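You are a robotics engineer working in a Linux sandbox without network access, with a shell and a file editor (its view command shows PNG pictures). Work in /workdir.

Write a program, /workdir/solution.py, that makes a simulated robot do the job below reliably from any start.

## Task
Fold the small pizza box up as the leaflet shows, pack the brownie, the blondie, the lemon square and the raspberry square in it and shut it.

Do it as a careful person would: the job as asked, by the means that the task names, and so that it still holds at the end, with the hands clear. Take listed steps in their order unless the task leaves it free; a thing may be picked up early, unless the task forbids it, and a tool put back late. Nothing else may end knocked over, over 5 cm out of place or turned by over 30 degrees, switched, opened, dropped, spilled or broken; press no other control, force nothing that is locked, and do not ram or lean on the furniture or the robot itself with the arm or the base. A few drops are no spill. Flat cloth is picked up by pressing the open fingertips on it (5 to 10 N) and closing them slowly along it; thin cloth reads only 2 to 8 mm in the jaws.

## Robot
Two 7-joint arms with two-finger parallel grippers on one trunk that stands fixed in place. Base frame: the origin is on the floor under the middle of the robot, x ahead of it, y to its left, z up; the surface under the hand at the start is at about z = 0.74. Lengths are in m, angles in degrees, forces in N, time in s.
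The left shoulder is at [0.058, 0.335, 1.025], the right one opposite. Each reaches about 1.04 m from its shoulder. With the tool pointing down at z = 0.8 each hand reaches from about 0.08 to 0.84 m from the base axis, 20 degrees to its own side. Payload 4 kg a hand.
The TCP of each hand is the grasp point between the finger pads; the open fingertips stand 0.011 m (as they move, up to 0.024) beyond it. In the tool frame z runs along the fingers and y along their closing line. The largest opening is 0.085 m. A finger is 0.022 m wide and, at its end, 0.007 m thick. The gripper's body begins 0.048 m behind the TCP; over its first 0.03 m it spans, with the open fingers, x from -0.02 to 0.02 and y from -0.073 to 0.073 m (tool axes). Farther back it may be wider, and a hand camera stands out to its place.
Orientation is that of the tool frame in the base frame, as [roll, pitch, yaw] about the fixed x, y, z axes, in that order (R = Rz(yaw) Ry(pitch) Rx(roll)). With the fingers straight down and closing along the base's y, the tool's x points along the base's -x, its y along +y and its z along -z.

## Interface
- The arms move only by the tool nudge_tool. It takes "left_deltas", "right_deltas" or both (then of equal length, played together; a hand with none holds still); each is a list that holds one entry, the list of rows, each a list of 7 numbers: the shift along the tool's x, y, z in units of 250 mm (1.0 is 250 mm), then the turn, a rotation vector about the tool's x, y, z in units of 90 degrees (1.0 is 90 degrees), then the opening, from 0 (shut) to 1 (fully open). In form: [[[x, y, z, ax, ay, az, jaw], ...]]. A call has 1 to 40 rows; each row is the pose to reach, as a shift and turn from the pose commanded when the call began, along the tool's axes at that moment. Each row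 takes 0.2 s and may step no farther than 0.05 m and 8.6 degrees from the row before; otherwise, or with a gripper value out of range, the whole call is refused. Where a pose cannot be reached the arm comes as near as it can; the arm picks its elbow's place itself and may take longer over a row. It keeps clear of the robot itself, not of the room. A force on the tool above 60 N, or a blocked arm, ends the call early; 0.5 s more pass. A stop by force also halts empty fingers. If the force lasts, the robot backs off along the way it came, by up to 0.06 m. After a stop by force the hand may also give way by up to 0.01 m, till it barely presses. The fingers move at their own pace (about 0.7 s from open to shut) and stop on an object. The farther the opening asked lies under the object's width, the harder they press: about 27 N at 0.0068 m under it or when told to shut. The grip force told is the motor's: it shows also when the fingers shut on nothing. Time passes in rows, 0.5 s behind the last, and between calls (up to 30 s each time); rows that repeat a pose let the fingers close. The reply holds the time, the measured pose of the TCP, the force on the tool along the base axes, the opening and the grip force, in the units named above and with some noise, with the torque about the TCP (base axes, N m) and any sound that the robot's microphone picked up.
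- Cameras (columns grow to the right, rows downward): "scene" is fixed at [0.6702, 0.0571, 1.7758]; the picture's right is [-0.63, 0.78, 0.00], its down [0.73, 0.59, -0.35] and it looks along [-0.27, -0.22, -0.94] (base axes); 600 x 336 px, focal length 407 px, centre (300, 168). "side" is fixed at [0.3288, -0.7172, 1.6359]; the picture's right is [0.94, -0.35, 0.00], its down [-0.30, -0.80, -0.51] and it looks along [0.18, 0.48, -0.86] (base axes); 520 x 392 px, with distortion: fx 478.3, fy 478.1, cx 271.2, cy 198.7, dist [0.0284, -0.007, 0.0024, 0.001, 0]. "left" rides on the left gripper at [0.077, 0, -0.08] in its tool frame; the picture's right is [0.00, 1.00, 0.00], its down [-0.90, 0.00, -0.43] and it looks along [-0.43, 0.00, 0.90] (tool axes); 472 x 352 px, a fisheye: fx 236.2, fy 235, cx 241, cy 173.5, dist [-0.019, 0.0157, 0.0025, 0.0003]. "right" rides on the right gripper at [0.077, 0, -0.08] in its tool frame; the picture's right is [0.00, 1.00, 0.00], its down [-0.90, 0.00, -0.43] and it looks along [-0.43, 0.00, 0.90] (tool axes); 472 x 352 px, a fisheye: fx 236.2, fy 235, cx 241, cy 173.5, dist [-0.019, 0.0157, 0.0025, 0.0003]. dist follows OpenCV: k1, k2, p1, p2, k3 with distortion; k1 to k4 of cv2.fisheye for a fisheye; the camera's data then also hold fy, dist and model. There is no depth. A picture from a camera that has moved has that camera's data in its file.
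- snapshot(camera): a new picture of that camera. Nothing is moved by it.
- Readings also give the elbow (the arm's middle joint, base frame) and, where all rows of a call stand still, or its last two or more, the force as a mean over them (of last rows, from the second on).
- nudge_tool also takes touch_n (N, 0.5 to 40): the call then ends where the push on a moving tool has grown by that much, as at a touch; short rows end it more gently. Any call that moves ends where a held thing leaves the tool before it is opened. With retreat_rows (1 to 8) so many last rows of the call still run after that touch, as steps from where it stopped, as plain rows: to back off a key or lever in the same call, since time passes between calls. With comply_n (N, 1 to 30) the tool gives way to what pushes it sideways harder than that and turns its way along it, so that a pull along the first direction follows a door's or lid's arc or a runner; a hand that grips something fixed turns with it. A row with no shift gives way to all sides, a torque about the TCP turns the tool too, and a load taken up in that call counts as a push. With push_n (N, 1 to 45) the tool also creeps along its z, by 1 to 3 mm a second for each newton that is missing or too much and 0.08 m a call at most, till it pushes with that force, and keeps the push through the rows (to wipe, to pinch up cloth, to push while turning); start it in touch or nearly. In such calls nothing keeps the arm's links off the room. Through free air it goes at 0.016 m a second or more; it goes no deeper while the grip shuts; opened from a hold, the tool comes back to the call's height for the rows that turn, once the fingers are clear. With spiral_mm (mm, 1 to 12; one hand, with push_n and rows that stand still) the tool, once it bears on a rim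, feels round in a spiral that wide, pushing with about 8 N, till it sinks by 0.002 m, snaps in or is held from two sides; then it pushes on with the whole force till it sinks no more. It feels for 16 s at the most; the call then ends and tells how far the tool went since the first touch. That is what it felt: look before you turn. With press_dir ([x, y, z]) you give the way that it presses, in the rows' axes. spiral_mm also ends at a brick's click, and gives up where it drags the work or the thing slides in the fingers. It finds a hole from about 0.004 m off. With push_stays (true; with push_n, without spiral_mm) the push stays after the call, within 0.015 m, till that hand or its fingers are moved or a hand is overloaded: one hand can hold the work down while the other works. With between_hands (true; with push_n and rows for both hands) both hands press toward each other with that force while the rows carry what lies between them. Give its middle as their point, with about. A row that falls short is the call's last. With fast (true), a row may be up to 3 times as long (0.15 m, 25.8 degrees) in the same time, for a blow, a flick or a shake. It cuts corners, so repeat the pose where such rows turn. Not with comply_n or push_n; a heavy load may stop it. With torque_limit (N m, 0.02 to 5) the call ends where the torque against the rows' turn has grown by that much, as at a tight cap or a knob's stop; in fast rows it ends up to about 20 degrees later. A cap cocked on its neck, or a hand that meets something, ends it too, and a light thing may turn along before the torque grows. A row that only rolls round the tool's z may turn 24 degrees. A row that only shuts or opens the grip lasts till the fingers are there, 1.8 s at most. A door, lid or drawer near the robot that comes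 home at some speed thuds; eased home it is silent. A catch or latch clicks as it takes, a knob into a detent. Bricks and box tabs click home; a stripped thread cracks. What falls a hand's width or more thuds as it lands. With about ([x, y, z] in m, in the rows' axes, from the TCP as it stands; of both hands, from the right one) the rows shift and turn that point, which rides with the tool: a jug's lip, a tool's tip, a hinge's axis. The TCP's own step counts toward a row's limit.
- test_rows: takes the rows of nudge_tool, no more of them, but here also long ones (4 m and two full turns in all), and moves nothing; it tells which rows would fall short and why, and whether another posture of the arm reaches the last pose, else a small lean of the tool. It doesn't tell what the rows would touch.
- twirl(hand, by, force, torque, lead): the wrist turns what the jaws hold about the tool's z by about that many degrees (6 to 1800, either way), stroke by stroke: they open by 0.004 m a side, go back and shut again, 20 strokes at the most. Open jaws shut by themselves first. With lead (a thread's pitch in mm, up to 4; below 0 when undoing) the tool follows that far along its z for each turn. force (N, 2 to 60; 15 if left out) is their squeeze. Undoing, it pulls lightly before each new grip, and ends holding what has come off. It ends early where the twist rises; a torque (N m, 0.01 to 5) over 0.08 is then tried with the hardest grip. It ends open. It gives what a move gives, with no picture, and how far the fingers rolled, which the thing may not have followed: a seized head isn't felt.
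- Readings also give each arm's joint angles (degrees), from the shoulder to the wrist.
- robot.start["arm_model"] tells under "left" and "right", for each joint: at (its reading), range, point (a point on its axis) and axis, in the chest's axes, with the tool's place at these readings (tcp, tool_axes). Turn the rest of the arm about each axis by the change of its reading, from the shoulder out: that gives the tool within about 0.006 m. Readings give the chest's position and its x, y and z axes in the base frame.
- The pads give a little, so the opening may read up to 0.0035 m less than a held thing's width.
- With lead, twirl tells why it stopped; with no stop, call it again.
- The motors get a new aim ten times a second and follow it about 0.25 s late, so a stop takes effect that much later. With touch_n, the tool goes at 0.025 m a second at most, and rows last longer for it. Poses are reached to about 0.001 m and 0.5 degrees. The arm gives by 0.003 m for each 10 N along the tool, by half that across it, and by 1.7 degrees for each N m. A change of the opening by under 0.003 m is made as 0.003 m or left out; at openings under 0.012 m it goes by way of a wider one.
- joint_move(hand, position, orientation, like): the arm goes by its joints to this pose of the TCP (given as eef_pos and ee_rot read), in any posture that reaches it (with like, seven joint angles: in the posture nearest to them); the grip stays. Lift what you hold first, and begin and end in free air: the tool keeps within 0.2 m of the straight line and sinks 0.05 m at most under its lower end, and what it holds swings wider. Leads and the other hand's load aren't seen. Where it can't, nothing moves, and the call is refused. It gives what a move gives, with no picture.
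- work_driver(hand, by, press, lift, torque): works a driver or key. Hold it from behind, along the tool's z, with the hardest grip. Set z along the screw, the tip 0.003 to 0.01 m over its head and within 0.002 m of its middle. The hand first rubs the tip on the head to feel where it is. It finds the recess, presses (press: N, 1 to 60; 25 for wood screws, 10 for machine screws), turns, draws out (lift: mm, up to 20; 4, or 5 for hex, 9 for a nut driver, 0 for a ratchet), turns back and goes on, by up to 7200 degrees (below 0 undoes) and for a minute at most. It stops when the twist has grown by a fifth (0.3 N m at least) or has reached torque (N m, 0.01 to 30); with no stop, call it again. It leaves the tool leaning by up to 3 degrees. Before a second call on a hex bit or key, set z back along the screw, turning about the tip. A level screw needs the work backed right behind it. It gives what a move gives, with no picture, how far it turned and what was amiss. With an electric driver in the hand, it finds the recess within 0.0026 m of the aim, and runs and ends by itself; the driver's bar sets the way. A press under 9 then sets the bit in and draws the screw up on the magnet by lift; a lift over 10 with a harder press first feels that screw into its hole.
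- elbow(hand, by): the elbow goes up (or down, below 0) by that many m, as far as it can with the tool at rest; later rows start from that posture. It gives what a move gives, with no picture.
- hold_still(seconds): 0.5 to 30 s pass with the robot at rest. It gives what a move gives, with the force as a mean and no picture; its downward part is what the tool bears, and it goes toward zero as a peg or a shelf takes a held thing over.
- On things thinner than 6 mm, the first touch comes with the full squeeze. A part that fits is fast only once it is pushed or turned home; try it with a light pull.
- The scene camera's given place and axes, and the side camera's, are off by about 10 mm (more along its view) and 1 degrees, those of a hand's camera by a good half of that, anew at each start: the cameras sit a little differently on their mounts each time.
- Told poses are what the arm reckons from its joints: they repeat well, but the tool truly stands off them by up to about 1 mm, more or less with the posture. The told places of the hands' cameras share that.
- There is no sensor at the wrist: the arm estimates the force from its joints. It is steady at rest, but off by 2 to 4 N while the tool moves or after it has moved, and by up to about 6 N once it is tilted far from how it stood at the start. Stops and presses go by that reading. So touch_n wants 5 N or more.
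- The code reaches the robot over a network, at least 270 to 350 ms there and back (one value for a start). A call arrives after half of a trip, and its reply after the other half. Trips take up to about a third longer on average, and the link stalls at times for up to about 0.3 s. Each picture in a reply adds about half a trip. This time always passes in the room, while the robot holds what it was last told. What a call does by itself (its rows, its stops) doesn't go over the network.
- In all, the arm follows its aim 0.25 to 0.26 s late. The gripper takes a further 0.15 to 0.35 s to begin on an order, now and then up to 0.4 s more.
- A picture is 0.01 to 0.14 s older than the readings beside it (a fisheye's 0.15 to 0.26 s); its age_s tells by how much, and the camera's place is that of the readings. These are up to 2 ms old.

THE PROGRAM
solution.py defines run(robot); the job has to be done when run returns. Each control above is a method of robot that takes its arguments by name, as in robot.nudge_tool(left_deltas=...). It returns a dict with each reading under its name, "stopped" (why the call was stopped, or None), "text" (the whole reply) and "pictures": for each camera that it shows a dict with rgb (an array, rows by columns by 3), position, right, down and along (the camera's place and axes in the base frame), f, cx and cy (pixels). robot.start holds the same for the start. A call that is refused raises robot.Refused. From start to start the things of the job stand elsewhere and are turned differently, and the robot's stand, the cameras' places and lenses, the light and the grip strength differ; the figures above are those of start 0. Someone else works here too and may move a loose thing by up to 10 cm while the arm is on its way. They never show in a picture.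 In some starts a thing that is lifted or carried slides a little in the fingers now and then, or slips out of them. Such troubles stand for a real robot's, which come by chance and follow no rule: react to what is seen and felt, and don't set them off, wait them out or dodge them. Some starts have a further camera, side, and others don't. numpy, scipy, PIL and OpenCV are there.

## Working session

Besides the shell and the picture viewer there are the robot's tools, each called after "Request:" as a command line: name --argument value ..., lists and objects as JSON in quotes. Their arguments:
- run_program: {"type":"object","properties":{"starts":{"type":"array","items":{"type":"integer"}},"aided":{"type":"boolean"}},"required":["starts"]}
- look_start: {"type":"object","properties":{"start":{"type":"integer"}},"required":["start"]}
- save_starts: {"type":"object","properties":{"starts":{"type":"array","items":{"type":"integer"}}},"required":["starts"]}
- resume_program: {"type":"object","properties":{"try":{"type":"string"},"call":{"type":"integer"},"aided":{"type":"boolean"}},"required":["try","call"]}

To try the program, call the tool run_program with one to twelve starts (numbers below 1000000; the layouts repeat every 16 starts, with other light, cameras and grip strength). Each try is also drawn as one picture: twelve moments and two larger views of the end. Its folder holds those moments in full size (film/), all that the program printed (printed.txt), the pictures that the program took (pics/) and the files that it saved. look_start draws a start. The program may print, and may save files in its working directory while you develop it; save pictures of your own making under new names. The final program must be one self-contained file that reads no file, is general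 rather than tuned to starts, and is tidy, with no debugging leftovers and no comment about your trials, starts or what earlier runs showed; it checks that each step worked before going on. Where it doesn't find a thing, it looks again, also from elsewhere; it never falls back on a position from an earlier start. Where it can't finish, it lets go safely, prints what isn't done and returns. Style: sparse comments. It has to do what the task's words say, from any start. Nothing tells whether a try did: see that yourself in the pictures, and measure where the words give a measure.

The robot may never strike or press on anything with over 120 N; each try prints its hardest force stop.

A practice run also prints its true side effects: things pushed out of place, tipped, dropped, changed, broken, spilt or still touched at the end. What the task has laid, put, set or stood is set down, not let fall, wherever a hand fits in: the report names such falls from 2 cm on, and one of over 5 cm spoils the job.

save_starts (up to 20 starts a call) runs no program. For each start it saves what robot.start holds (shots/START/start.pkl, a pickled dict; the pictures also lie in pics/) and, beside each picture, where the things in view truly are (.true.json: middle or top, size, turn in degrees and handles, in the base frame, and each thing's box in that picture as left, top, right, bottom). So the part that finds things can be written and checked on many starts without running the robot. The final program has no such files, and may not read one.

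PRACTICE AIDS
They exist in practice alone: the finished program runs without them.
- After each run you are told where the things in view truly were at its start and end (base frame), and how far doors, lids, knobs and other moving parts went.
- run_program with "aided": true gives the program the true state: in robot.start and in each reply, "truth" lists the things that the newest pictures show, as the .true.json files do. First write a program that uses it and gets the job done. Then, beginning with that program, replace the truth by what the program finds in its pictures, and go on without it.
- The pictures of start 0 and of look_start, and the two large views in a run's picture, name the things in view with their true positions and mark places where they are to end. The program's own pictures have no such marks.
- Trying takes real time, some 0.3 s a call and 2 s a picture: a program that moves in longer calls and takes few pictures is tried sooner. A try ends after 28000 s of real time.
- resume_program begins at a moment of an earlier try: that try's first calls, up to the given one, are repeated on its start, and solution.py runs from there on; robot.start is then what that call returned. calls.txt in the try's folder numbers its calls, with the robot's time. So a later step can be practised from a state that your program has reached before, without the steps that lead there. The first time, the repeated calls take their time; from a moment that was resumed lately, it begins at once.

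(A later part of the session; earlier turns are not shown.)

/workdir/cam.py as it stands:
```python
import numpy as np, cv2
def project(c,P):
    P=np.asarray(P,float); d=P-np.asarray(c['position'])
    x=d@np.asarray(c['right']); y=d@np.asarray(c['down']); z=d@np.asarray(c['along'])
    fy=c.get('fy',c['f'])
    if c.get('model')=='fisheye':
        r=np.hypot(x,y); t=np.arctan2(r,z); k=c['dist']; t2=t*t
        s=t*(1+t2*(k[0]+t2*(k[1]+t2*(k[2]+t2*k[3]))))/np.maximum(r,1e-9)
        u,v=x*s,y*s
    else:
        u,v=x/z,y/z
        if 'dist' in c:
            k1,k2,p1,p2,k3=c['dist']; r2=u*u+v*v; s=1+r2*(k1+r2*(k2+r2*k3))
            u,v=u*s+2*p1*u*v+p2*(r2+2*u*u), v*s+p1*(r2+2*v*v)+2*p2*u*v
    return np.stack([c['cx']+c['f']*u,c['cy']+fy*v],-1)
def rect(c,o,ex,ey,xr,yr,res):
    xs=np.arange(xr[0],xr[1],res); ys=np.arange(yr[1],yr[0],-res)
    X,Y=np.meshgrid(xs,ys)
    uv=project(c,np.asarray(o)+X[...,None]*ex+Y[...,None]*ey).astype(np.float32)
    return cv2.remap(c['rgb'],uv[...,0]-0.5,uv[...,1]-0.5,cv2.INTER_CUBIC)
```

```bash
cd /workdir
cat > hull.py <<'E'
import numpy as np
def hand_boxes(w):
    r=0.011+np.sqrt(0.0575**2-(w/2-0.0057)**2)-0.044
    bx=[]
    for s in (-1,1):
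        y=lambda a,b:sorted((s*a,s*b))
        bx+=[((-.011,.011),y(w/2,w/2+.007),(r-.0375,r)),((-.0075,.0075),y(w/2+.007,w/2+.0135),(r-.0375,r-.006)),
             ((-.0135,.0135),y(w/2+.001,w/2+.02),(r-.056,r-.0375)),((-.02,.02),y(0.0,max(w/2+.03,0.05)),(-.085,r-.056))]
    bx+=[((-.0375,.0375),(-.045,.045),(-.145,-.065)),((-.047,.047),(-.047,.047),(-.36,-.145)),((.04,.088),(-.046,.046),(-.2,-.14)),((.064,.106),(-.016,.016),(-.118,-.074)),((-.062,-.03),(-.022,.022),(-.135,-.085))]
    return bx
E
python3 -c "
import pickle,cv2,numpy as np,itertools
from cam import *
from hull import *
from scipy.spatial.transform import Rotation as Ro
def draw(c,p,R,w,sc,sz):
    im=cv2.resize(c['rgb'],None,fx=sc,fy=sc,interpolation=cv2.INTER_CUBIC); im=(255*(im/255.)**0.6).astype(np.uint8)
    for b in hand_boxes(w):
        V=np.array(list(itertools.product(*b))); uv=project(c,p+V@R.T)*sc
        for i in range(8):
            for k in (1,2,4):
                if not i&k: cv2.line(im,tuple(uv[i].astype(int)),tuple(uv[i|k].astype(int)),(0,255,0),1)
    m=(project(c,p-R[:,2]*0.08)*sc).astype(int); im=cv2.copyMakeBorder(im,sz,sz,sz,sz,0)
    return im[m[1]+sz//2:m[1]+3*sz//2,m[0]+sz//2:m[0]+3*sz//2]
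out=[]
for s,cam,h,sc in [(0,'side','right',4),(11,'side','right',4),(2,'side','right',4)]:
    d=pickle.load(open(f'shots/{s}/start.pkl','rb'))
    out.append(draw(d['pictures'][cam],np.array(d[h+'_eef_pos']),Ro.from_euler('xyz',d[h+'_ee_rot'],degrees=True).as_matrix(),0.085,sc,560))
cv2.imwrite('pics/a.png',np.hstack(out)[...,::-1])
"
```

```text
(no output)
```

View /workdir/pics/a.png

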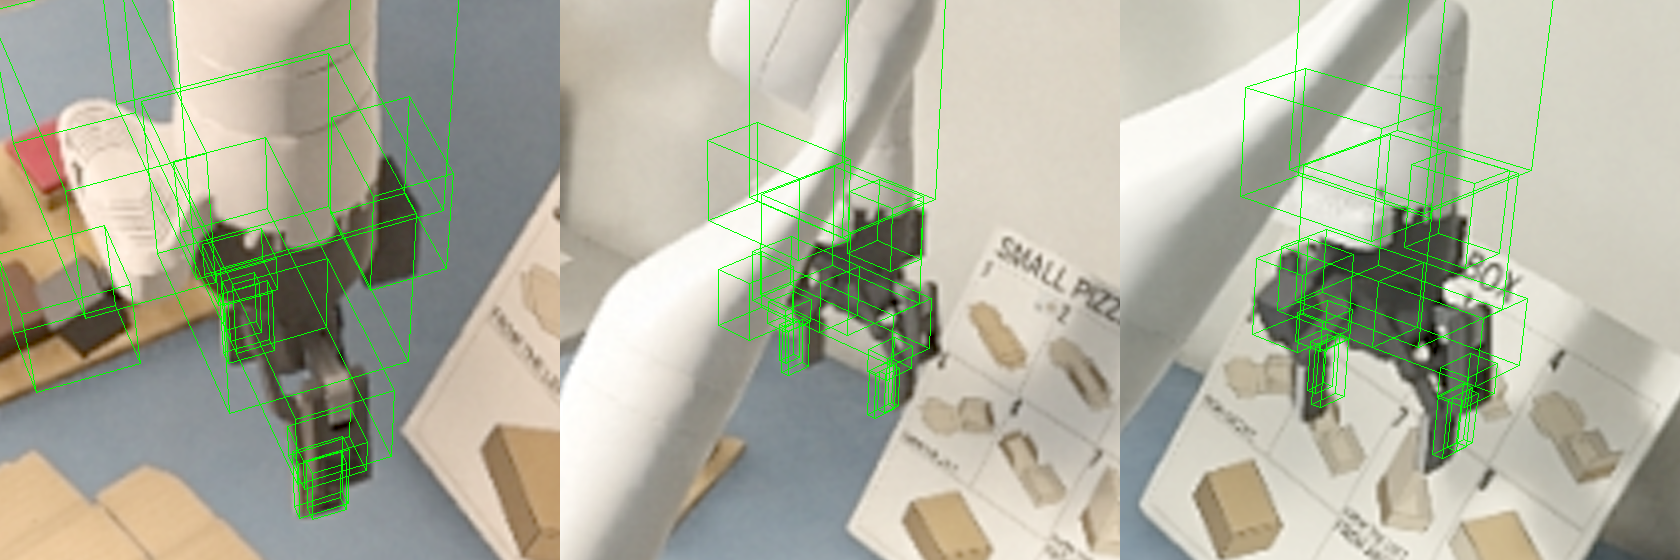

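```bash
cd /workdir && ls && cat dev/lib.py
```

```text
cam.py
dev
hull.py
last.sh
pics
runs
sheet.py
shots
solution.py
start0
t.py
tab.py
import pickle
import numpy as np
import cv2
from scipy.spatial.transform import Rotation as Ro
np.set_printoptions(suppress=True, precision=4, linewidth=200)
X, Y, Z = np.eye(3)
HANDS = ('left', 'right')

def rot(axis, deg):
    return Ro.from_rotvec(np.asarray(axis, float) * np.radians(deg)).as_matrix()

def reach(w):
    return 0.011 + np.sqrt(0.0575 ** 2 - (w / 2 - 0.0057) ** 2) - 0.044

def down(yaw):
    """tool pointing down, camera side (tool x) at this heading"""
    return rot(Z, yaw) @ np.diag([1., -1., -1.])

LOG = []
def log(*a):
    LOG.append(' '.join(map(str, a)))

class Arm:
    def __init__(s, start, hand):
        m = start['arm_model'][hand]
        s.at, s.range, s.point, s.axis = (np.array(m[k], float) for k in ('at', 'range', 'point', 'axis'))
        s.axis /= np.linalg.norm(s.axis, axis=1)[:, None]
        s.chest = np.array(start['chest position'])
        s.tcp = np.array(m['tcp']); s.R = Ro.from_matrix(np.array(m['tool_axes']).T).as_matrix()
    def fk(s, q):
        R, t, pts, axes = np.eye(3), s.chest.copy(), [], []
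        for T, c, a in zip(Ro.from_rotvec(s.axis * np.radians(q - s.at)[:, None]).as_matrix(), s.point, s.axis):
            pts.append(R @ c + t); axes.append(R @ a)
            t = t + R @ (c - T @ c); R = R @ T
        return R @ s.tcp + t, R @ s.R, np.array(pts), np.array(axes)
    def ik(s, p, R, q, rest=None):
        q = np.array(q, float)
        for i in range(60):
            p0, R0, pts, axes = s.fk(q)
            e = np.r_[p - p0, 0.3 * Ro.from_matrix(R @ R0.T).as_rotvec()]
            J = np.vstack([np.cross(axes, p0 - pts).T, 0.3 * axes.T])
            Ji = J.T @ np.linalg.inv(J @ J.T + 1e-4 * np.eye(6))
            d = Ji @ e
            if rest is not None and i < 40: d += (np.eye(7) - Ji @ J) @ np.radians(rest(q)) * 0.3
            elif np.linalg.norm(e) < 1e-4: break
            q += np.degrees(d / max(1, abs(d).max() / 0.3))
        return q, np.linalg.norm(e)

class Bot:
    def __init__(s, robot):
        s.r = robot; s.last = robot.start; s.cmd = {}; s.n = 0; s.show = HANDS; s.pics = []
        for h in HANDS:
            s.cmd[h] = s.meas(h) + (s.last[h + '_grip_width'],)
    def meas(s, h):
        return np.array(s.last[h + '_eef_pos']), Ro.from_euler('xyz', s.last[h + '_ee_rot'], degrees=True).as_matrix()
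    def sync(s, h):
        s.cmd[h] = s.meas(h) + (s.cmd[h][2],)
    def force(s, h):
        return np.array(s.last[h + '_wrist_force'])
    def call(s, name, **kw):
        s.n += 1
        r = getattr(s.r, name)(**kw)
        if 'left_eef_pos' in r: s.last = r
        return r
    def move(s, step=0.04, turn=8, rest=0, **kw):
        paths = {h: kw.pop(h) for h in HANDS if h in kw}
        paths = {h: [p] if isinstance(p, tuple) else p for h, p in paths.items()}
        rows = {h: [] for h in paths}; cur = {h: s.cmd[h] for h in paths}
        for i in range(max(map(len, paths.values()))):
            nxt = {h: p[min(i, len(p) - 1)] for h, p in paths.items()}
            rv = {h: Ro.from_matrix(cur[h][1].T @ nxt[h][1]).as_rotvec() for h in paths}
            n = int(np.ceil(max(max(np.linalg.norm(nxt[h][0] - cur[h][0]) / step, np.degrees(np.linalg.norm(rv[h])) / turn, 1e-3) for h in paths)))
            for h in paths:
                for k in range(1, n + 1):
                    rows[h].append((cur[h][0] + (nxt[h][0] - cur[h][0]) * k / n, cur[h][1] @ Ro.from_rotvec(rv[h] * k / n).as_matrix(), nxt[h][2]))
            cur = nxt
        for h in rows: rows[h] += [rows[h][-1]] * rest
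        total = len(next(iter(rows.values())))
        i = 0
        while i < total:
            j = i + 1
            while j < min(total, i + 40) and all(Ro.from_matrix(s.cmd[h][1].T @ rows[h][j][1]).magnitude() < 2.9 for h in rows): j += 1
            args = {}
            for h in rows:
                p0, R0, _ = s.cmd[h]
                args[h + '_deltas'] = [[[float(v) for v in np.r_[R0.T @ (p - p0) / 0.25, Ro.from_matrix(R0.T @ R).as_rotvec(degrees=True) / 90, np.clip(w / 0.085, 0, 1)]] for p, R, w in rows[h][i:j]]]
            r = s.call('nudge_tool', **args, **kw)
            for h in rows:
                s.cmd[h] = rows[h][j - 1]
                if r['stopped'] or 'push_n' in kw: s.sync(h)
            if r['stopped']: break
            i = j
        return r
    def shift(s, h, d, w=None, **kw):
        p, R, w0 = s.cmd[h]
        return s.move(**{h: (p + np.asarray(d, float), R, w0 if w is None else w)}, **kw)
    def snap(s, c, tag=''):
        r = s.call('snapshot', camera=c); p = dict(r['pictures'][c]); p['tag'] = tag; p['cam'] = c; p['truth'] = r.get('truth')
        s.pics.append(p); s.truth = r.get('truth'); return p
    def say(s, tag, extra=False):
        L = s.last
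        log(f"[{s.n}] {tag} t={L['time']}", *[f"| {h[0]} {np.array(L[h+'_eef_pos'])} e{np.round((s.meas(h)[0]-s.cmd[h][0])*1000,1)} F{np.array(L[h+'_wrist_force'])} w{L[h+'_grip_width']} g{L[h+'_gripper_force']}" for h in s.show], 'STOP' if L['stopped'] else '')
        std = ('time', 'left_', 'right_', 'chest', 'left joints', 'right joints', 'truth')
        for l in L['text'].split('\n'):
            if not l.startswith(std) and 'as much as was asked' not in l: log('      >', l[:300])
    def angles(s, t=None):
        t = t or s.last.get('truth')
        t = t['things'] if isinstance(t, dict) else t
        log('      ', {''.join(w[0] for w in d['name'][16:].split()) or 'box': d.get('now', (d.get('centre'), d.get('yaw'), d.get('tilt'))) for d in sorted(t, key=lambda d: d['name']) if d['name'].startswith('small') and 'inside' not in d['name'] and d.get('now', 1) != 0})

def tip(p, R, w, off=(0, 0)):
    """pose with the point `off` (tool x, y) of the fingertips' end plane at p"""
    return (np.asarray(p, float) - R @ np.array([off[0], off[1], reach(w)]), R, w)

def run(robot):
    b = Bot(robot)
    try:
        main(b)
    finally:
        open('log.txt', 'w').write('\n'.join(LOG) + '\n')
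        pickle.dump(b.pics, open('pics.pkl', 'wb'))

def tr(b, name=''):
    for d in b.last['truth']:
        if d['name'] == ('small pizza box ' + name).strip(): return d

def boxframe(b):
    d = tr(b); return np.r_[d['centre'][:2], 0.74], rot(Z, d['yaw'])
```

```bash
cd /workdir && cat dev/e4.py dev/e5.py cam.py hull.py last.sh sheet.py; ls runs
```

```text
def main(b):
    c, B = boxframe(b)
    P = lambda x, y, z: c + B @ [x, y, z]
    Rh = B @ rot(X, -25) @ rot(Y, 25) @ down(0)
    b.move(right=tip(P(0.05, 0.0, 0.1), Rh, 0.0), left=tip(P(-0.14, -0.08, 0.2), B @ down(-90), 0.05)); b.sync('right')
    lean, lean2, w, pre = 3, 25, 0.07, 0.008
    R = B @ rot(Y, -lean) @ down(-90)
    sg = np.sign((B.T @ R)[0, 1])
    pose = lambda I, l=lean: tip(P(*I), B @ rot(Y, -l) @ down(-90), w, (0, -sg * w / 2))
    I = np.array([-0.141, -0.02, 0])
    b.move(left=[pose(I + Z * 0.03)], right=tip(P(0.04, 0.0, 0.02), Rh, 0.0)); b.sync('left'); b.sync('right')
    b.move(left=[pose(I + Z * 0.008)], right=tip(P(0.04, 0.0, 0.012), Rh, 0.0))
    b.shift('left', -Z * 0.015, touch_n=6)
    b.shift('right', -Z * 0.02, touch_n=6)
    b.shift('right', -Z * 0.014, rest=1); b.say('press')
    b.show = ('left',)
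    p, R, _ = b.cmd['left']; I = B.T @ (p + R @ [0, -sg * w / 2, reach(w)] - c); log('I', I)
    L = 0.05; Hh = np.array([-0.0864, I[1], I[2]])
    arc = lambda a, l=lean, pre=pre: pose(Hh + (L - pre) * np.array([-np.cos(np.radians(a)), 0, np.sin(np.radians(a))]), l)
    b.move(left=[pose(I - Z * 0.001), pose(Hh - X * (L - pre) - Z * 0.001)], step=0.003, rest=1); b.say('push'); b.angles()
    b.move(left=[arc(a, pre=0.012) for a in (5, 10, 15, 20, 25, 30)] + [arc(30, pre=-0.01)]); b.angles()
    b.move(left=[pose(I - Z * 0.001), pose(Hh - X * (L - pre) - Z * 0.001)], step=0.004, rest=1); b.say('push'); b.angles()
    for a, l in [(5, 14), (10, 25), (20, 25), (30, 25), (45, 20), (60, 15), (75, 10), (90, 5)]:
        b.move(left=[arc(a, l)], step=0.005); b.say(f'arc {a}'); b.angles()
    if tr(b, 'left side')['now'] < 40: return
    b.move(left=[arc(45, 10, -0.012)], step=0.005); b.say('off'); b.angles()
    b.move(left=[pose(np.array([-0.14, -0.02, 0.07]))])
    Rv = B @ down(-90); w = 0
    pt = lambda a, r: tip(P(-0.0864 - r * np.cos(np.radians(a)) - 0.0085 * np.sin(np.radians(a)) * (a > 0) , -0.02, 0.0015 + r * np.sin(np.radians(a))), Rv, 0)
    b.move(left=[tip(P(-0.14, -0.02, 0.07), Rv, 0)] * 4 + [tip(P(-0.14, -0.02, 0.035), Rv, 0)])
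    def corner(a, r=0.04):
        a = np.radians(a)
        return tip(P(-0.0864 - r * np.cos(a) - 0.0015 * np.sin(a) - 0.007, -0.02, 0.0015 + r * np.sin(a) - 0.0015 * np.cos(a)), Rv, 0)
    for top, wait in [(90, 0), (90, 10), (105, 0), (120, 0), (120, 0), (135, 0), (150, 0), (165, 0)]:
        seq = [corner(a) for a in np.arange(90, top + 1, 5)]
        b.move(left=seq, step=0.01, rest=2); log(top, b.force('left'), tr(b, 'left side')['now'])
        if wait: b.call('hold_still', seconds=wait)
        if top in (120, 165): b.snap('left', f'top{top}')
        b.move(left=seq[::-1] + [tip(P(-0.135, -0.02, 0.04), Rv, 0)], step=0.01, rest=1); log('free', b.force('left'), tr(b, 'left side')['now'])
    b.call('hold_still', seconds=30); b.angles()
def main(b):
    c, B = boxframe(b)
    P = lambda x, y, z: c + B @ [x, y, z]
    log(list(b.last))
    Rv = B @ down(-90)
    b.move(left=[tip(P(-0.15, -0.02, 0.07), Rv, 0.07), *[tip(P(-0.15, -0.02, 0.07), Rv, 0)] * 4, tip(P(-0.15, -0.02, 0.02), Rv, 0)])
    def corner(a, r=0.04):
        a = np.radians(a)
        return tip(P(-0.0864 - r * np.cos(a) - 0.0015 * np.sin(a) - 0.007, -0.02, 0.0015 + r * np.sin(a) - 0.0015 * np.cos(a)), Rv, 0)
    for top, wait in [(90, 0), (90, 20), (105, 0), (120, 0), (120, 0), (120, 20), (135, 0), (150, 0), (165, 0), (175, 0)]:
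        seq = [corner(a) for a in np.arange(90, top + 1, 5)]
        b.move(left=[tip(P(-0.12, -0.02, 0.025), Rv, 0)] + seq, step=0.01, rest=2); log(top, b.force('left'), tr(b, 'left side')['now'], (b.meas('left')[0] - b.cmd['left'][0]))
        if wait: b.call('hold_still', seconds=wait); log('wait', b.force('left'), tr(b, 'left side')['now'], (b.meas('left')[0] - b.cmd['left'][0]))
        if top in (165,): b.snap('left', f'top{top}')
        b.move(left=seq[::-2] + [seq[0], tip(P(-0.135, -0.02, 0.025), Rv, 0)], step=0.01, rest=1); log('free', b.force('left'), tr(b, 'left side')['now'])
    b.call('hold_still', seconds=30); b.angles()
import numpy as np, cv2
def project(c,P):
    P=np.asarray(P,float); d=P-np.asarray(c['position'])
    x=d@np.asarray(c['right']); y=d@np.asarray(c['down']); z=d@np.asarray(c['along'])
    fy=c.get('fy',c['f'])
    if c.get('model')=='fisheye':
        r=np.hypot(x,y); t=np.arctan2(r,z); k=c['dist']; t2=t*t
        s=t*(1+t2*(k[0]+t2*(k[1]+t2*(k[2]+t2*k[3]))))/np.maximum(r,1e-9)
        u,v=x*s,y*s
    else:
        u,v=x/z,y/z
        if 'dist' in c:
            k1,k2,p1,p2,k3=c['dist']; r2=u*u+v*v; s=1+r2*(k1+r2*(k2+r2*k3))
            u,v=u*s+2*p1*u*v+p2*(r2+2*u*u), v*s+p1*(r2+2*v*v)+2*p2*u*v
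    return np.stack([c['cx']+c['f']*u,c['cy']+fy*v],-1)
def rect(c,o,ex,ey,xr,yr,res):
    xs=np.arange(xr[0],xr[1],res); ys=np.arange(yr[1],yr[0],-res)
    X,Y=np.meshgrid(xs,ys)
    uv=project(c,np.asarray(o)+X[...,None]*ex+Y[...,None]*ey).astype(np.float32)
    return cv2.remap(c['rgb'],uv[...,0]-0.5,uv[...,1]-0.5,cv2.INTER_CUBIC)
import numpy as np
def hand_boxes(w):
    r=0.011+np.sqrt(0.0575**2-(w/2-0.0057)**2)-0.044
    bx=[]
    for s in (-1,1):
        y=lambda a,b:sorted((s*a,s*b))
        bx+=[((-.011,.011),y(w/2,w/2+.007),(r-.0375,r)),((-.0075,.0075),y(w/2+.007,w/2+.0135),(r-.0375,r-.006)),
             ((-.0135,.0135),y(w/2+.001,w/2+.02),(r-.056,r-.0375)),((-.02,.02),y(0.0,max(w/2+.03,0.05)),(-.085,r-.056))]
    bx+=[((-.0375,.0375),(-.045,.045),(-.145,-.065)),((-.047,.047),(-.047,.047),(-.36,-.145)),((.04,.088),(-.046,.046),(-.2,-.14)),((.064,.106),(-.016,.016),(-.118,-.074)),((-.062,-.03),(-.022,.022),(-.135,-.085))]
    return bx
d=$(ls -d runs/* | sort | tail -1); cat $d/log.txt | cut -c1-${W:-250}; python3 sheet.py $(basename $d | cut -c1-3) "$@"
import sys,pickle,cv2,numpy as np,glob
d=sorted(glob.glob(f'runs/{sys.argv[1]}*'))[-1]
P=pickle.load(open(d+'/pics.pkl','rb'))
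if len(sys.argv)>2: P=[P[i] for i in eval(sys.argv[2])]
nc=int(sys.argv[3]) if len(sys.argv)>3 else 4
sc=float(sys.argv[4]) if len(sys.argv)>4 else 0.85
W,H=int(472*sc),int(352*sc)
ims=[]
for p in P:
    im=cv2.resize(p['rgb'],(W,H),interpolation=cv2.INTER_CUBIC if sc>1 else cv2.INTER_AREA).copy(); cv2.putText(im,p['cam'][:2]+' '+p['tag'],(4,16),0,0.55,(255,255,0),2); ims.append(im)
while len(ims)%nc: ims.append(ims[0]*0)
cv2.imwrite('pics/a.png',np.vstack([np.hstack(ims[i:i+nc]) for i in range(0,len(ims),nc)])[...,::-1])
002_start0
003_start7
004_start7
005_start7
006_start7
007_start7
008_start7
009_start7
010_start7
011_start7
012_start7
```

View /workdir/start0/pics/000_scene.png

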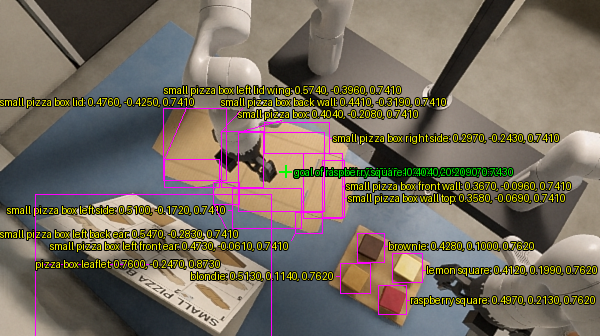

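```bash
cd /workdir && ls pics && python3 -c "
import pickle
P=pickle.load(open('runs/002_start0/pics.pkl','rb'))
print([(i,p['tag'],p['cam']) for i,p in enumerate(P)])
print(P[0].keys())
"; python3 sheet.py 002 "[1,3,5,8,9,10,11,12,13]" 3 1.0; cat tab.py; python3 tab.py
```

```text
a.png
all_scene.png
b.png
side0.png
import json,glob,pickle,numpy as np
allparts={}
for s in range(16):
    th={}
    for f in glob.glob(f'shots/{s}/pics/*.true.json'):
        for t in json.load(open(f))['things']: th[t['name']]=t
    d=pickle.load(open(f'shots/{s}/start.pkl','rb'))
    b=th['small pizza box']; l=th.get('pizza box leaflet')
    print(s,'box',b['centre'],b['yaw'],b['size'],'leaf',l and l['centre'],l and l['yaw'],list(d['pictures']))
    print('    ',[(n[:4],th[n]['centre'],th[n]['yaw'],th[n]['size'][0]) for n in ['brownie','blondie','lemon square','raspberry square']])
    print('    L',d['left_eef_pos'],d['left_ee_rot'],'R',d['right_eef_pos'],d['right_ee_rot'],[n for n in th if 'pizza' not in n and n not in ['brownie','blondie','lemon square','raspberry square']])
    a=np.radians(b['yaw']);R=np.array([[np.cos(a),-np.sin(a),0],[np.sin(a),np.cos(a),0],[0,0,1]]);c=np.array(b['centre'])
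    for n,t in th.items():
        if 'pivot' in t:
            allparts.setdefault(n,[]).append(np.r_[R.T@(np.array(t['centre'])-c),R.T@(np.array(t['pivot'])-c),R.T@t['axis'],t['shut_open'], R.T@(np.array(t['handles'][0])-c) if 'handles' in t else [0,0,0]])
np.set_printoptions(suppress=True,precision=4,linewidth=200)
for n,v in allparts.items(): print(n,len(v),np.mean(v,0))
0 box [0.404, -0.208, 0.741] -162.0 [0.173, 0.183, 0.003] leaf [0.76, -0.247, 0.873] -80.0 ['scene', 'right', 'left', 'side']
     [('brow', [0.428, 0.1, 0.762], 12.0, 0.052), ('blon', [0.513, 0.114, 0.762], 5.0, 0.052), ('lemo', [0.412, 0.199, 0.762], 7.0, 0.052), ('rasp', [0.497, 0.213, 0.762], 14.0, 0.052)]
    L [0.4743, 0.2652, 1.0727] [180.0, 0.0, -179.9] R [0.5011, -0.2108, 0.9881] [-180.0, 0.1, -179.9] []
1 box [0.498, -0.172, 0.741] -157.0 [0.173, 0.183, 0.003] leaf None None ['scene', 'right', 'left', 'side']
     [('brow', [0.535, 0.147, 0.762], 1.0, 0.052), ('blon', [0.621, 0.144, 0.762], -6.0, 0.052), ('lemo', [0.538, 0.247, 0.762], -4.0, 0.052), ('rasp', [0.624, 0.244, 0.762], 3.0, 0.052)]
    L [0.4749, 0.2642, 1.0292] [-180.0, 0.0, -180.0] R [0.5094, -0.1897, 0.998] [180.0, 0.0, 180.0] ['cooling board']
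2 box [0.411, -0.265, 0.741] 166.0 [0.173, 0.183, 0.003] leaf [0.69, -0.175, 0.873] -108.0 ['scene', 'right', 'left', 'side']
     [('brow', [0.405, 0.258, 0.762], -119.0, 0.052), ('blon', [0.36, 0.186, 0.762], -126.0, 0.052), ('lemo', [0.49, 0.205, 0.762], -124.0, 0.052), ('rasp', [0.445, 0.132, 0.762], -117.0, 0.052)]
    L [0.5111, 0.1857, 0.9825] [-180.0, 0.1, 180.0] R [0.5155, -0.2791, 0.9804] [-179.8, 0.1, -179.5] ['cooling board']
3 box [0.418, -0.218, 0.741] -167.0 [0.173, 0.183, 0.003] leaf [0.796, -0.282, 0.873] -103.0 ['scene', 'right', 'left', 'side']
     [('brow', [0.426, 0.249, 0.762], -105.0, 0.052), ('blon', [0.4, 0.167, 0.762], -112.0, 0.052), ('lemo', [0.521, 0.219, 0.762], -110.0, 0.052), ('rasp', [0.495, 0.137, 0.762], -103.0, 0.052)]
    L [0.5231, 0.2832, 1.0185] [-179.9, 0.1, 180.0] R [0.5224, -0.1487, 0.9857] [-179.9, 0.0, 180.0] ['cooling board']
4 box [0.513, -0.196, 0.741] 158.0 [0.173, 0.183, 0.003] leaf None None ['scene', 'right', 'left', 'side']
     [('brow', [0.443, 0.219, 0.762], -160.0, 0.052), ('blon', [0.361, 0.194, 0.762], -167.0, 0.052), ('lemo', [0.473, 0.124, 0.762], -165.0, 0.052), ('rasp', [0.391, 0.098, 0.762], -158.0, 0.052)]
    L [0.4897, 0.2356, 1.0594] [-180.0, 0.0, -180.0] R [0.4952, -0.2247, 1.0603] [179.9, 0.0, -180.0] ['cooling board']
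5 box [0.379, -0.205, 0.741] 161.0 [0.173, 0.183, 0.003] leaf [0.713, -0.238, 0.873] -89.0 ['scene', 'right', 'left', 'side']
     [('brow', [0.579, 0.106, 0.762], 108.0, 0.052), ('blon', [0.556, 0.188, 0.762], 101.0, 0.052), ('lemo', [0.482, 0.079, 0.762], 103.0, 0.052), ('rasp', [0.46, 0.162, 0.762], 110.0, 0.052)]
    L [0.5074, 0.1961, 1.0507] [-180.0, 0.0, -179.9] R [0.4992, -0.3351, 0.9832] [-180.0, 0.1, 180.0] ['cooling board']
6 box [0.524, -0.15, 0.741] 171.0 [0.173, 0.183, 0.003] leaf None None ['scene', 'right', 'left', 'side']
     [('brow', [0.453, 0.239, 0.762], -107.0, 0.052), ('blon', [0.423, 0.159, 0.762], -114.0, 0.052), ('lemo', [0.547, 0.205, 0.762], -112.0, 0.052), ('rasp', [0.517, 0.124, 0.762], -105.0, 0.052)]
    L [0.4787, 0.2572, 1.0204] [-180.0, -0.1, 180.0] R [0.5064, -0.1986, 0.99] [179.9, 0.1, 180.0] ['cooling board']
7 box [0.441, -0.032, 0.741] 179.0 [0.173, 0.183, 0.003] leaf None None ['scene', 'right', 'left', 'side']
     [('brow', [0.495, 0.243, 0.762], 73.0, 0.052), ('blon', [0.524, 0.324, 0.762], 66.0, 0.052), ('lemo', [0.401, 0.276, 0.762], 68.0, 0.052), ('rasp', [0.429, 0.357, 0.762], 75.0, 0.052)]
    L [0.4759, 0.5321, 1.0793] [-179.9, 0.0, 179.9] R [0.3753, -0.0256, 1.0216] [180.0, 0.2, 180.0] ['boiled egg']
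8 box [0.535, -0.174, 0.741] 141.0 [0.173, 0.183, 0.003] leaf None None ['scene', 'right', 'left', 'side']
     [('brow', [0.445, 0.229, 0.762], -19.0, 0.052), ('blon', [0.524, 0.196, 0.762], -26.0, 0.052), ('lemo', [0.483, 0.322, 0.762], -24.0, 0.052), ('rasp', [0.562, 0.289, 0.762], -17.0, 0.052)]
    L [0.4533, 0.3001, 1.0799] [180.0, 0.0, -179.9] R [0.5167, -0.1669, 0.9893] [-180.0, 0.0, -179.9] []
9 box [0.439, -0.09, 0.741] 161.0 [0.173, 0.183, 0.003] leaf None None ['scene', 'right', 'left', 'side']
     [('brow', [0.466, 0.275, 0.762], 62.0, 0.052), ('blon', [0.511, 0.348, 0.762], 55.0, 0.052), ('lemo', [0.381, 0.327, 0.762], 57.0, 0.052), ('rasp', [0.426, 0.4, 0.762], 64.0, 0.052)]
    L [0.5205, 0.543, 1.0023] [-180.0, 0.0, -180.0] R [0.3752, 0.0258, 1.0191] [-180.0, 0.0, -180.0] ['cooling board', 'boiled egg']
10 box [0.549, -0.142, 0.741] -167.0 [0.173, 0.183, 0.003] leaf None None ['scene', 'right', 'left', 'side']
     [('brow', [0.616, 0.126, 0.762], 15.0, 0.052), ('blon', [0.7, 0.144, 0.762], 8.0, 0.052), ('lemo', [0.594, 0.223, 0.762], 10.0, 0.052), ('rasp', [0.678, 0.242, 0.762], 17.0, 0.052)]
    L [0.4973, 0.2185, 1.0355] [-180.0, -0.1, -180.0] R [0.4396, -0.1349, 1.0687] [180.0, 0.0, -180.0] ['cooling board']
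11 box [0.456, -0.215, 0.741] -179.0 [0.173, 0.183, 0.003] leaf [0.717, -0.262, 0.873] -99.0 ['scene', 'right', 'left', 'side']
     [('brow', [0.629, 0.15, 0.762], 116.0, 0.052), ('blon', [0.595, 0.229, 0.762], 109.0, 0.052), ('lemo', [0.537, 0.11, 0.762], 111.0, 0.052), ('rasp', [0.503, 0.19, 0.762], 118.0, 0.052)]
    L [0.4835, 0.2482, 0.9993] [179.9, 0.0, -179.9] R [0.5122, -0.1808, 1.0114] [-180.0, 0.1, 180.0] ['cooling board']
12 box [0.375, -0.078, 0.741] 179.0 [0.173, 0.183, 0.003] leaf None None ['scene', 'right', 'left', 'side']
     [('brow', [0.616, 0.274, 0.762], 176.0, 0.052), ('blon', [0.531, 0.284, 0.762], 169.0, 0.052), ('lemo', [0.605, 0.175, 0.762], 171.0, 0.052), ('rasp', [0.519, 0.185, 0.762], 178.0, 0.052)]
    L [0.5352, 0.3908, 1.0362] [-180.0, 0.0, -179.9] R [0.4565, -0.0522, 0.9928] [-180.0, 0.1, 180.0] ['cooling board']
13 box [0.499, -0.22, 0.741] -147.0 [0.173, 0.183, 0.003] leaf None None ['scene', 'right', 'left', 'side']
     [('brow', [0.573, 0.24, 0.762], 101.0, 0.052), ('blon', [0.562, 0.325, 0.762], 94.0, 0.052), ('lemo', [0.474, 0.226, 0.762], 96.0, 0.052), ('rasp', [0.463, 0.311, 0.762], 103.0, 0.052)]
    L [0.5094, 0.4005, 1.0627] [180.0, 0.0, 180.0] R [0.5297, -0.1216, 1.0144] [179.9, 0.1, -179.9] ['cooling board']
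14 box [0.483, -0.115, 0.741] 135.0 [0.173, 0.183, 0.003] leaf None None ['scene', 'right', 'left', 'side']
     [('brow', [0.442, 0.277, 0.762], -127.0, 0.052), ('blon', [0.387, 0.211, 0.762], -134.0, 0.052), ('lemo', [0.519, 0.213, 0.762], -132.0, 0.052), ('rasp', [0.464, 0.147, 0.762], -125.0, 0.052)]
    L [0.5034, 0.3746, 1.0059] [179.9, 0.1, -179.9] R [0.5134, -0.1788, 0.9806] [179.9, 0.1, -180.0] ['cooling board']
15 box [0.385, -0.078, 0.741] -149.0 [0.173, 0.183, 0.003] leaf [0.757, 0.016, 0.873] -91.0 ['scene', 'right', 'left', 'side']
     [('brow', [0.371, 0.358, 0.762], -105.0, 0.052), ('blon', [0.345, 0.276, 0.762], -112.0, 0.052), ('lemo', [0.466, 0.327, 0.762], -110.0, 0.052), ('rasp', [0.44, 0.245, 0.762], -103.0, 0.052)]
    L [0.4629, 0.3686, 1.038] [-179.9, 0.0, 179.9] R [0.5378, -0.082, 0.9744] [180.0, 0.2, -180.0] ['cooling board']
small pizza box left side 16 [-0.1122 -0.0001  0.     -0.0863 -0.0001  0.     -0.0029  0.9997  0.     90.      0.      0.      0.      0.    ]
small pizza box left back ear 13 [-0.1119  0.1167  0.     -0.1128  0.0881  0.      0.9999  0.0028  0.     90.      0.     -0.102   0.1384  0.    ]
small pizza box back wall 15 [-0.      0.1175  0.     -0.0001  0.0917  0.      0.9996  0.0026  0.     90.      0.      0.      0.      0.    ]
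small pizza box left front ear 15 [-0.1117 -0.1176  0.     -0.1126 -0.0882  0.     -0.9996 -0.0026  0.     90.      0.     -0.1015 -0.1403  0.    ]
small pizza box front wall 16 [ 0.0003 -0.1173  0.      0.0003 -0.0915  0.     -0.9997 -0.0029  0.     90.      0.      0.      0.      0.    ]
small pizza box left lid wing 3 [-0.1023  0.2322  0.     -0.0824  0.2288  0.     -0.0042  0.9983  0.     90.      0.     -0.1176  0.244   0.    ]
small pizza box wall top 14 [ 0.0003 -0.1462  0.      0.0002 -0.1425  0.     -1.0002 -0.0032  0.     90.      0.      0.      0.      0.    ]
small pizza box right side 14 [ 0.1123  0.0004  0.      0.0866  0.0002  0.      0.0032 -1.0002  0.     90.      0.      0.      0.      0.    ]
small pizza box lid 4 [-0.0007  0.2291  0.     -0.0003  0.1424  0.      0.9991  0.0049  0.     90.      0.      0.      0.      0.    ]
small pizza box right back ear 10 [ 0.1118  0.1171  0.      0.1124  0.0886  0.      0.9995  0.0024  0.     90.      0.      0.1076  0.1391  0.    ]
small pizza box right front ear 9 [ 0.1122 -0.1172  0.      0.1131 -0.0877  0.     -1.0003 -0.0037  0.     90.      0.      0.1081 -0.1398  0.    ]
small pizza box inner wall 10 [ 0.0004 -0.1745  0.      0.0004 -0.1494  0.     -0.9996 -0.0031  0.     90.      0.      0.0006 -0.1917  0.    ]Traceback (most recent call last):
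  File "<string>", line 4, in <module>
    print([(i,p['tag'],p['cam']) for i,p in enumerate(P)])
              ~^^^^^^^
KeyError: 'tag'
Traceback (most recent call last):
  File "/workdir/sheet.py", line 10, in <module>
    im=cv2.resize(p['rgb'],(W,H),interpolation=cv2.INTER_CUBIC if sc>1 else cv2.INTER_AREA).copy(); cv2.putText(im,p['cam'][:2]+' '+p['tag'],(4,16),0,0.55,(255,255,0),2); ims.append(im)
                                                                                                                   ~^^^^^^^
KeyError: 'cam'
```

View /workdir/pics/a.png

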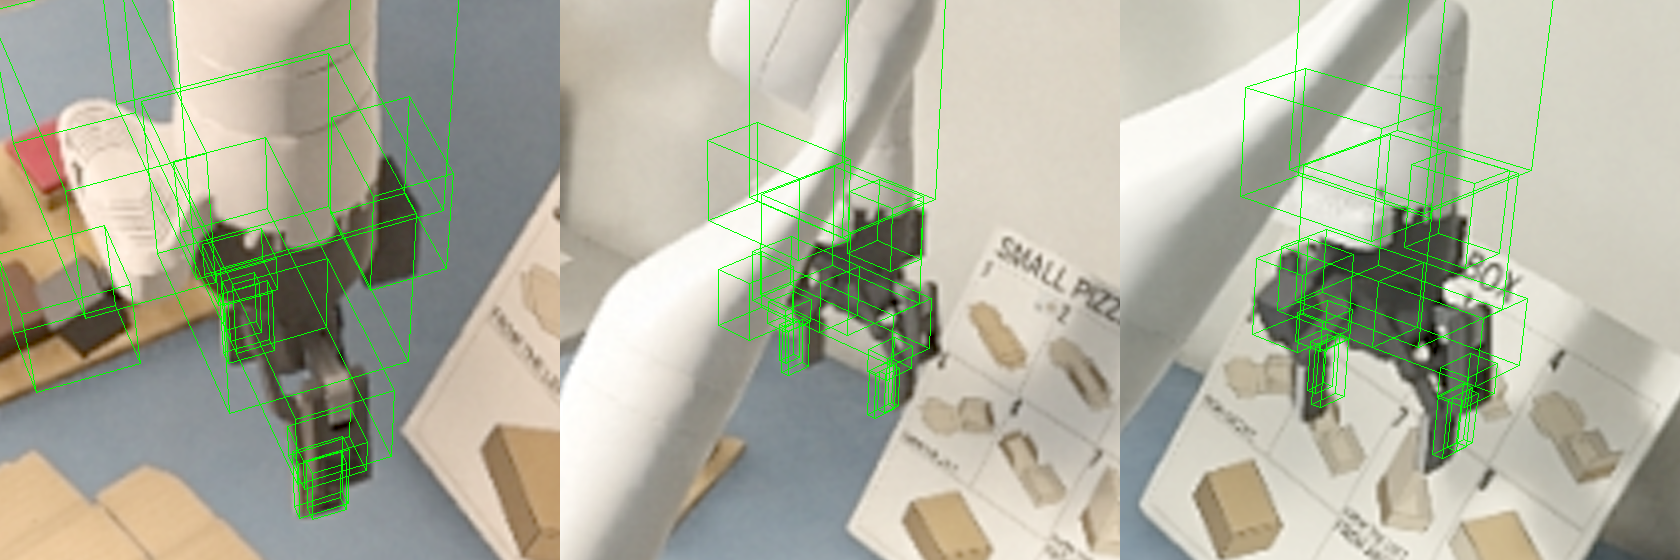

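```bash
cd /workdir && python3 -c "
import pickle,cv2,numpy as np
P=pickle.load(open('runs/002_start0/pics.pkl','rb'))
print(len(P),P[0].keys())
ims=[p['rgb'] for p in P]
while len(ims)%4: ims.append(ims[0]*0)
cv2.imwrite('pics/a.png',np.vstack([np.hstack(ims[i:i+4]) for i in range(0,len(ims),4)])[...,::-1])
"
```

```text
15 dict_keys(['position', 'right', 'down', 'along', 'f', 'cx', 'cy', 'fy', 'dist', 'model', 'age_s', 'rgb'])
```

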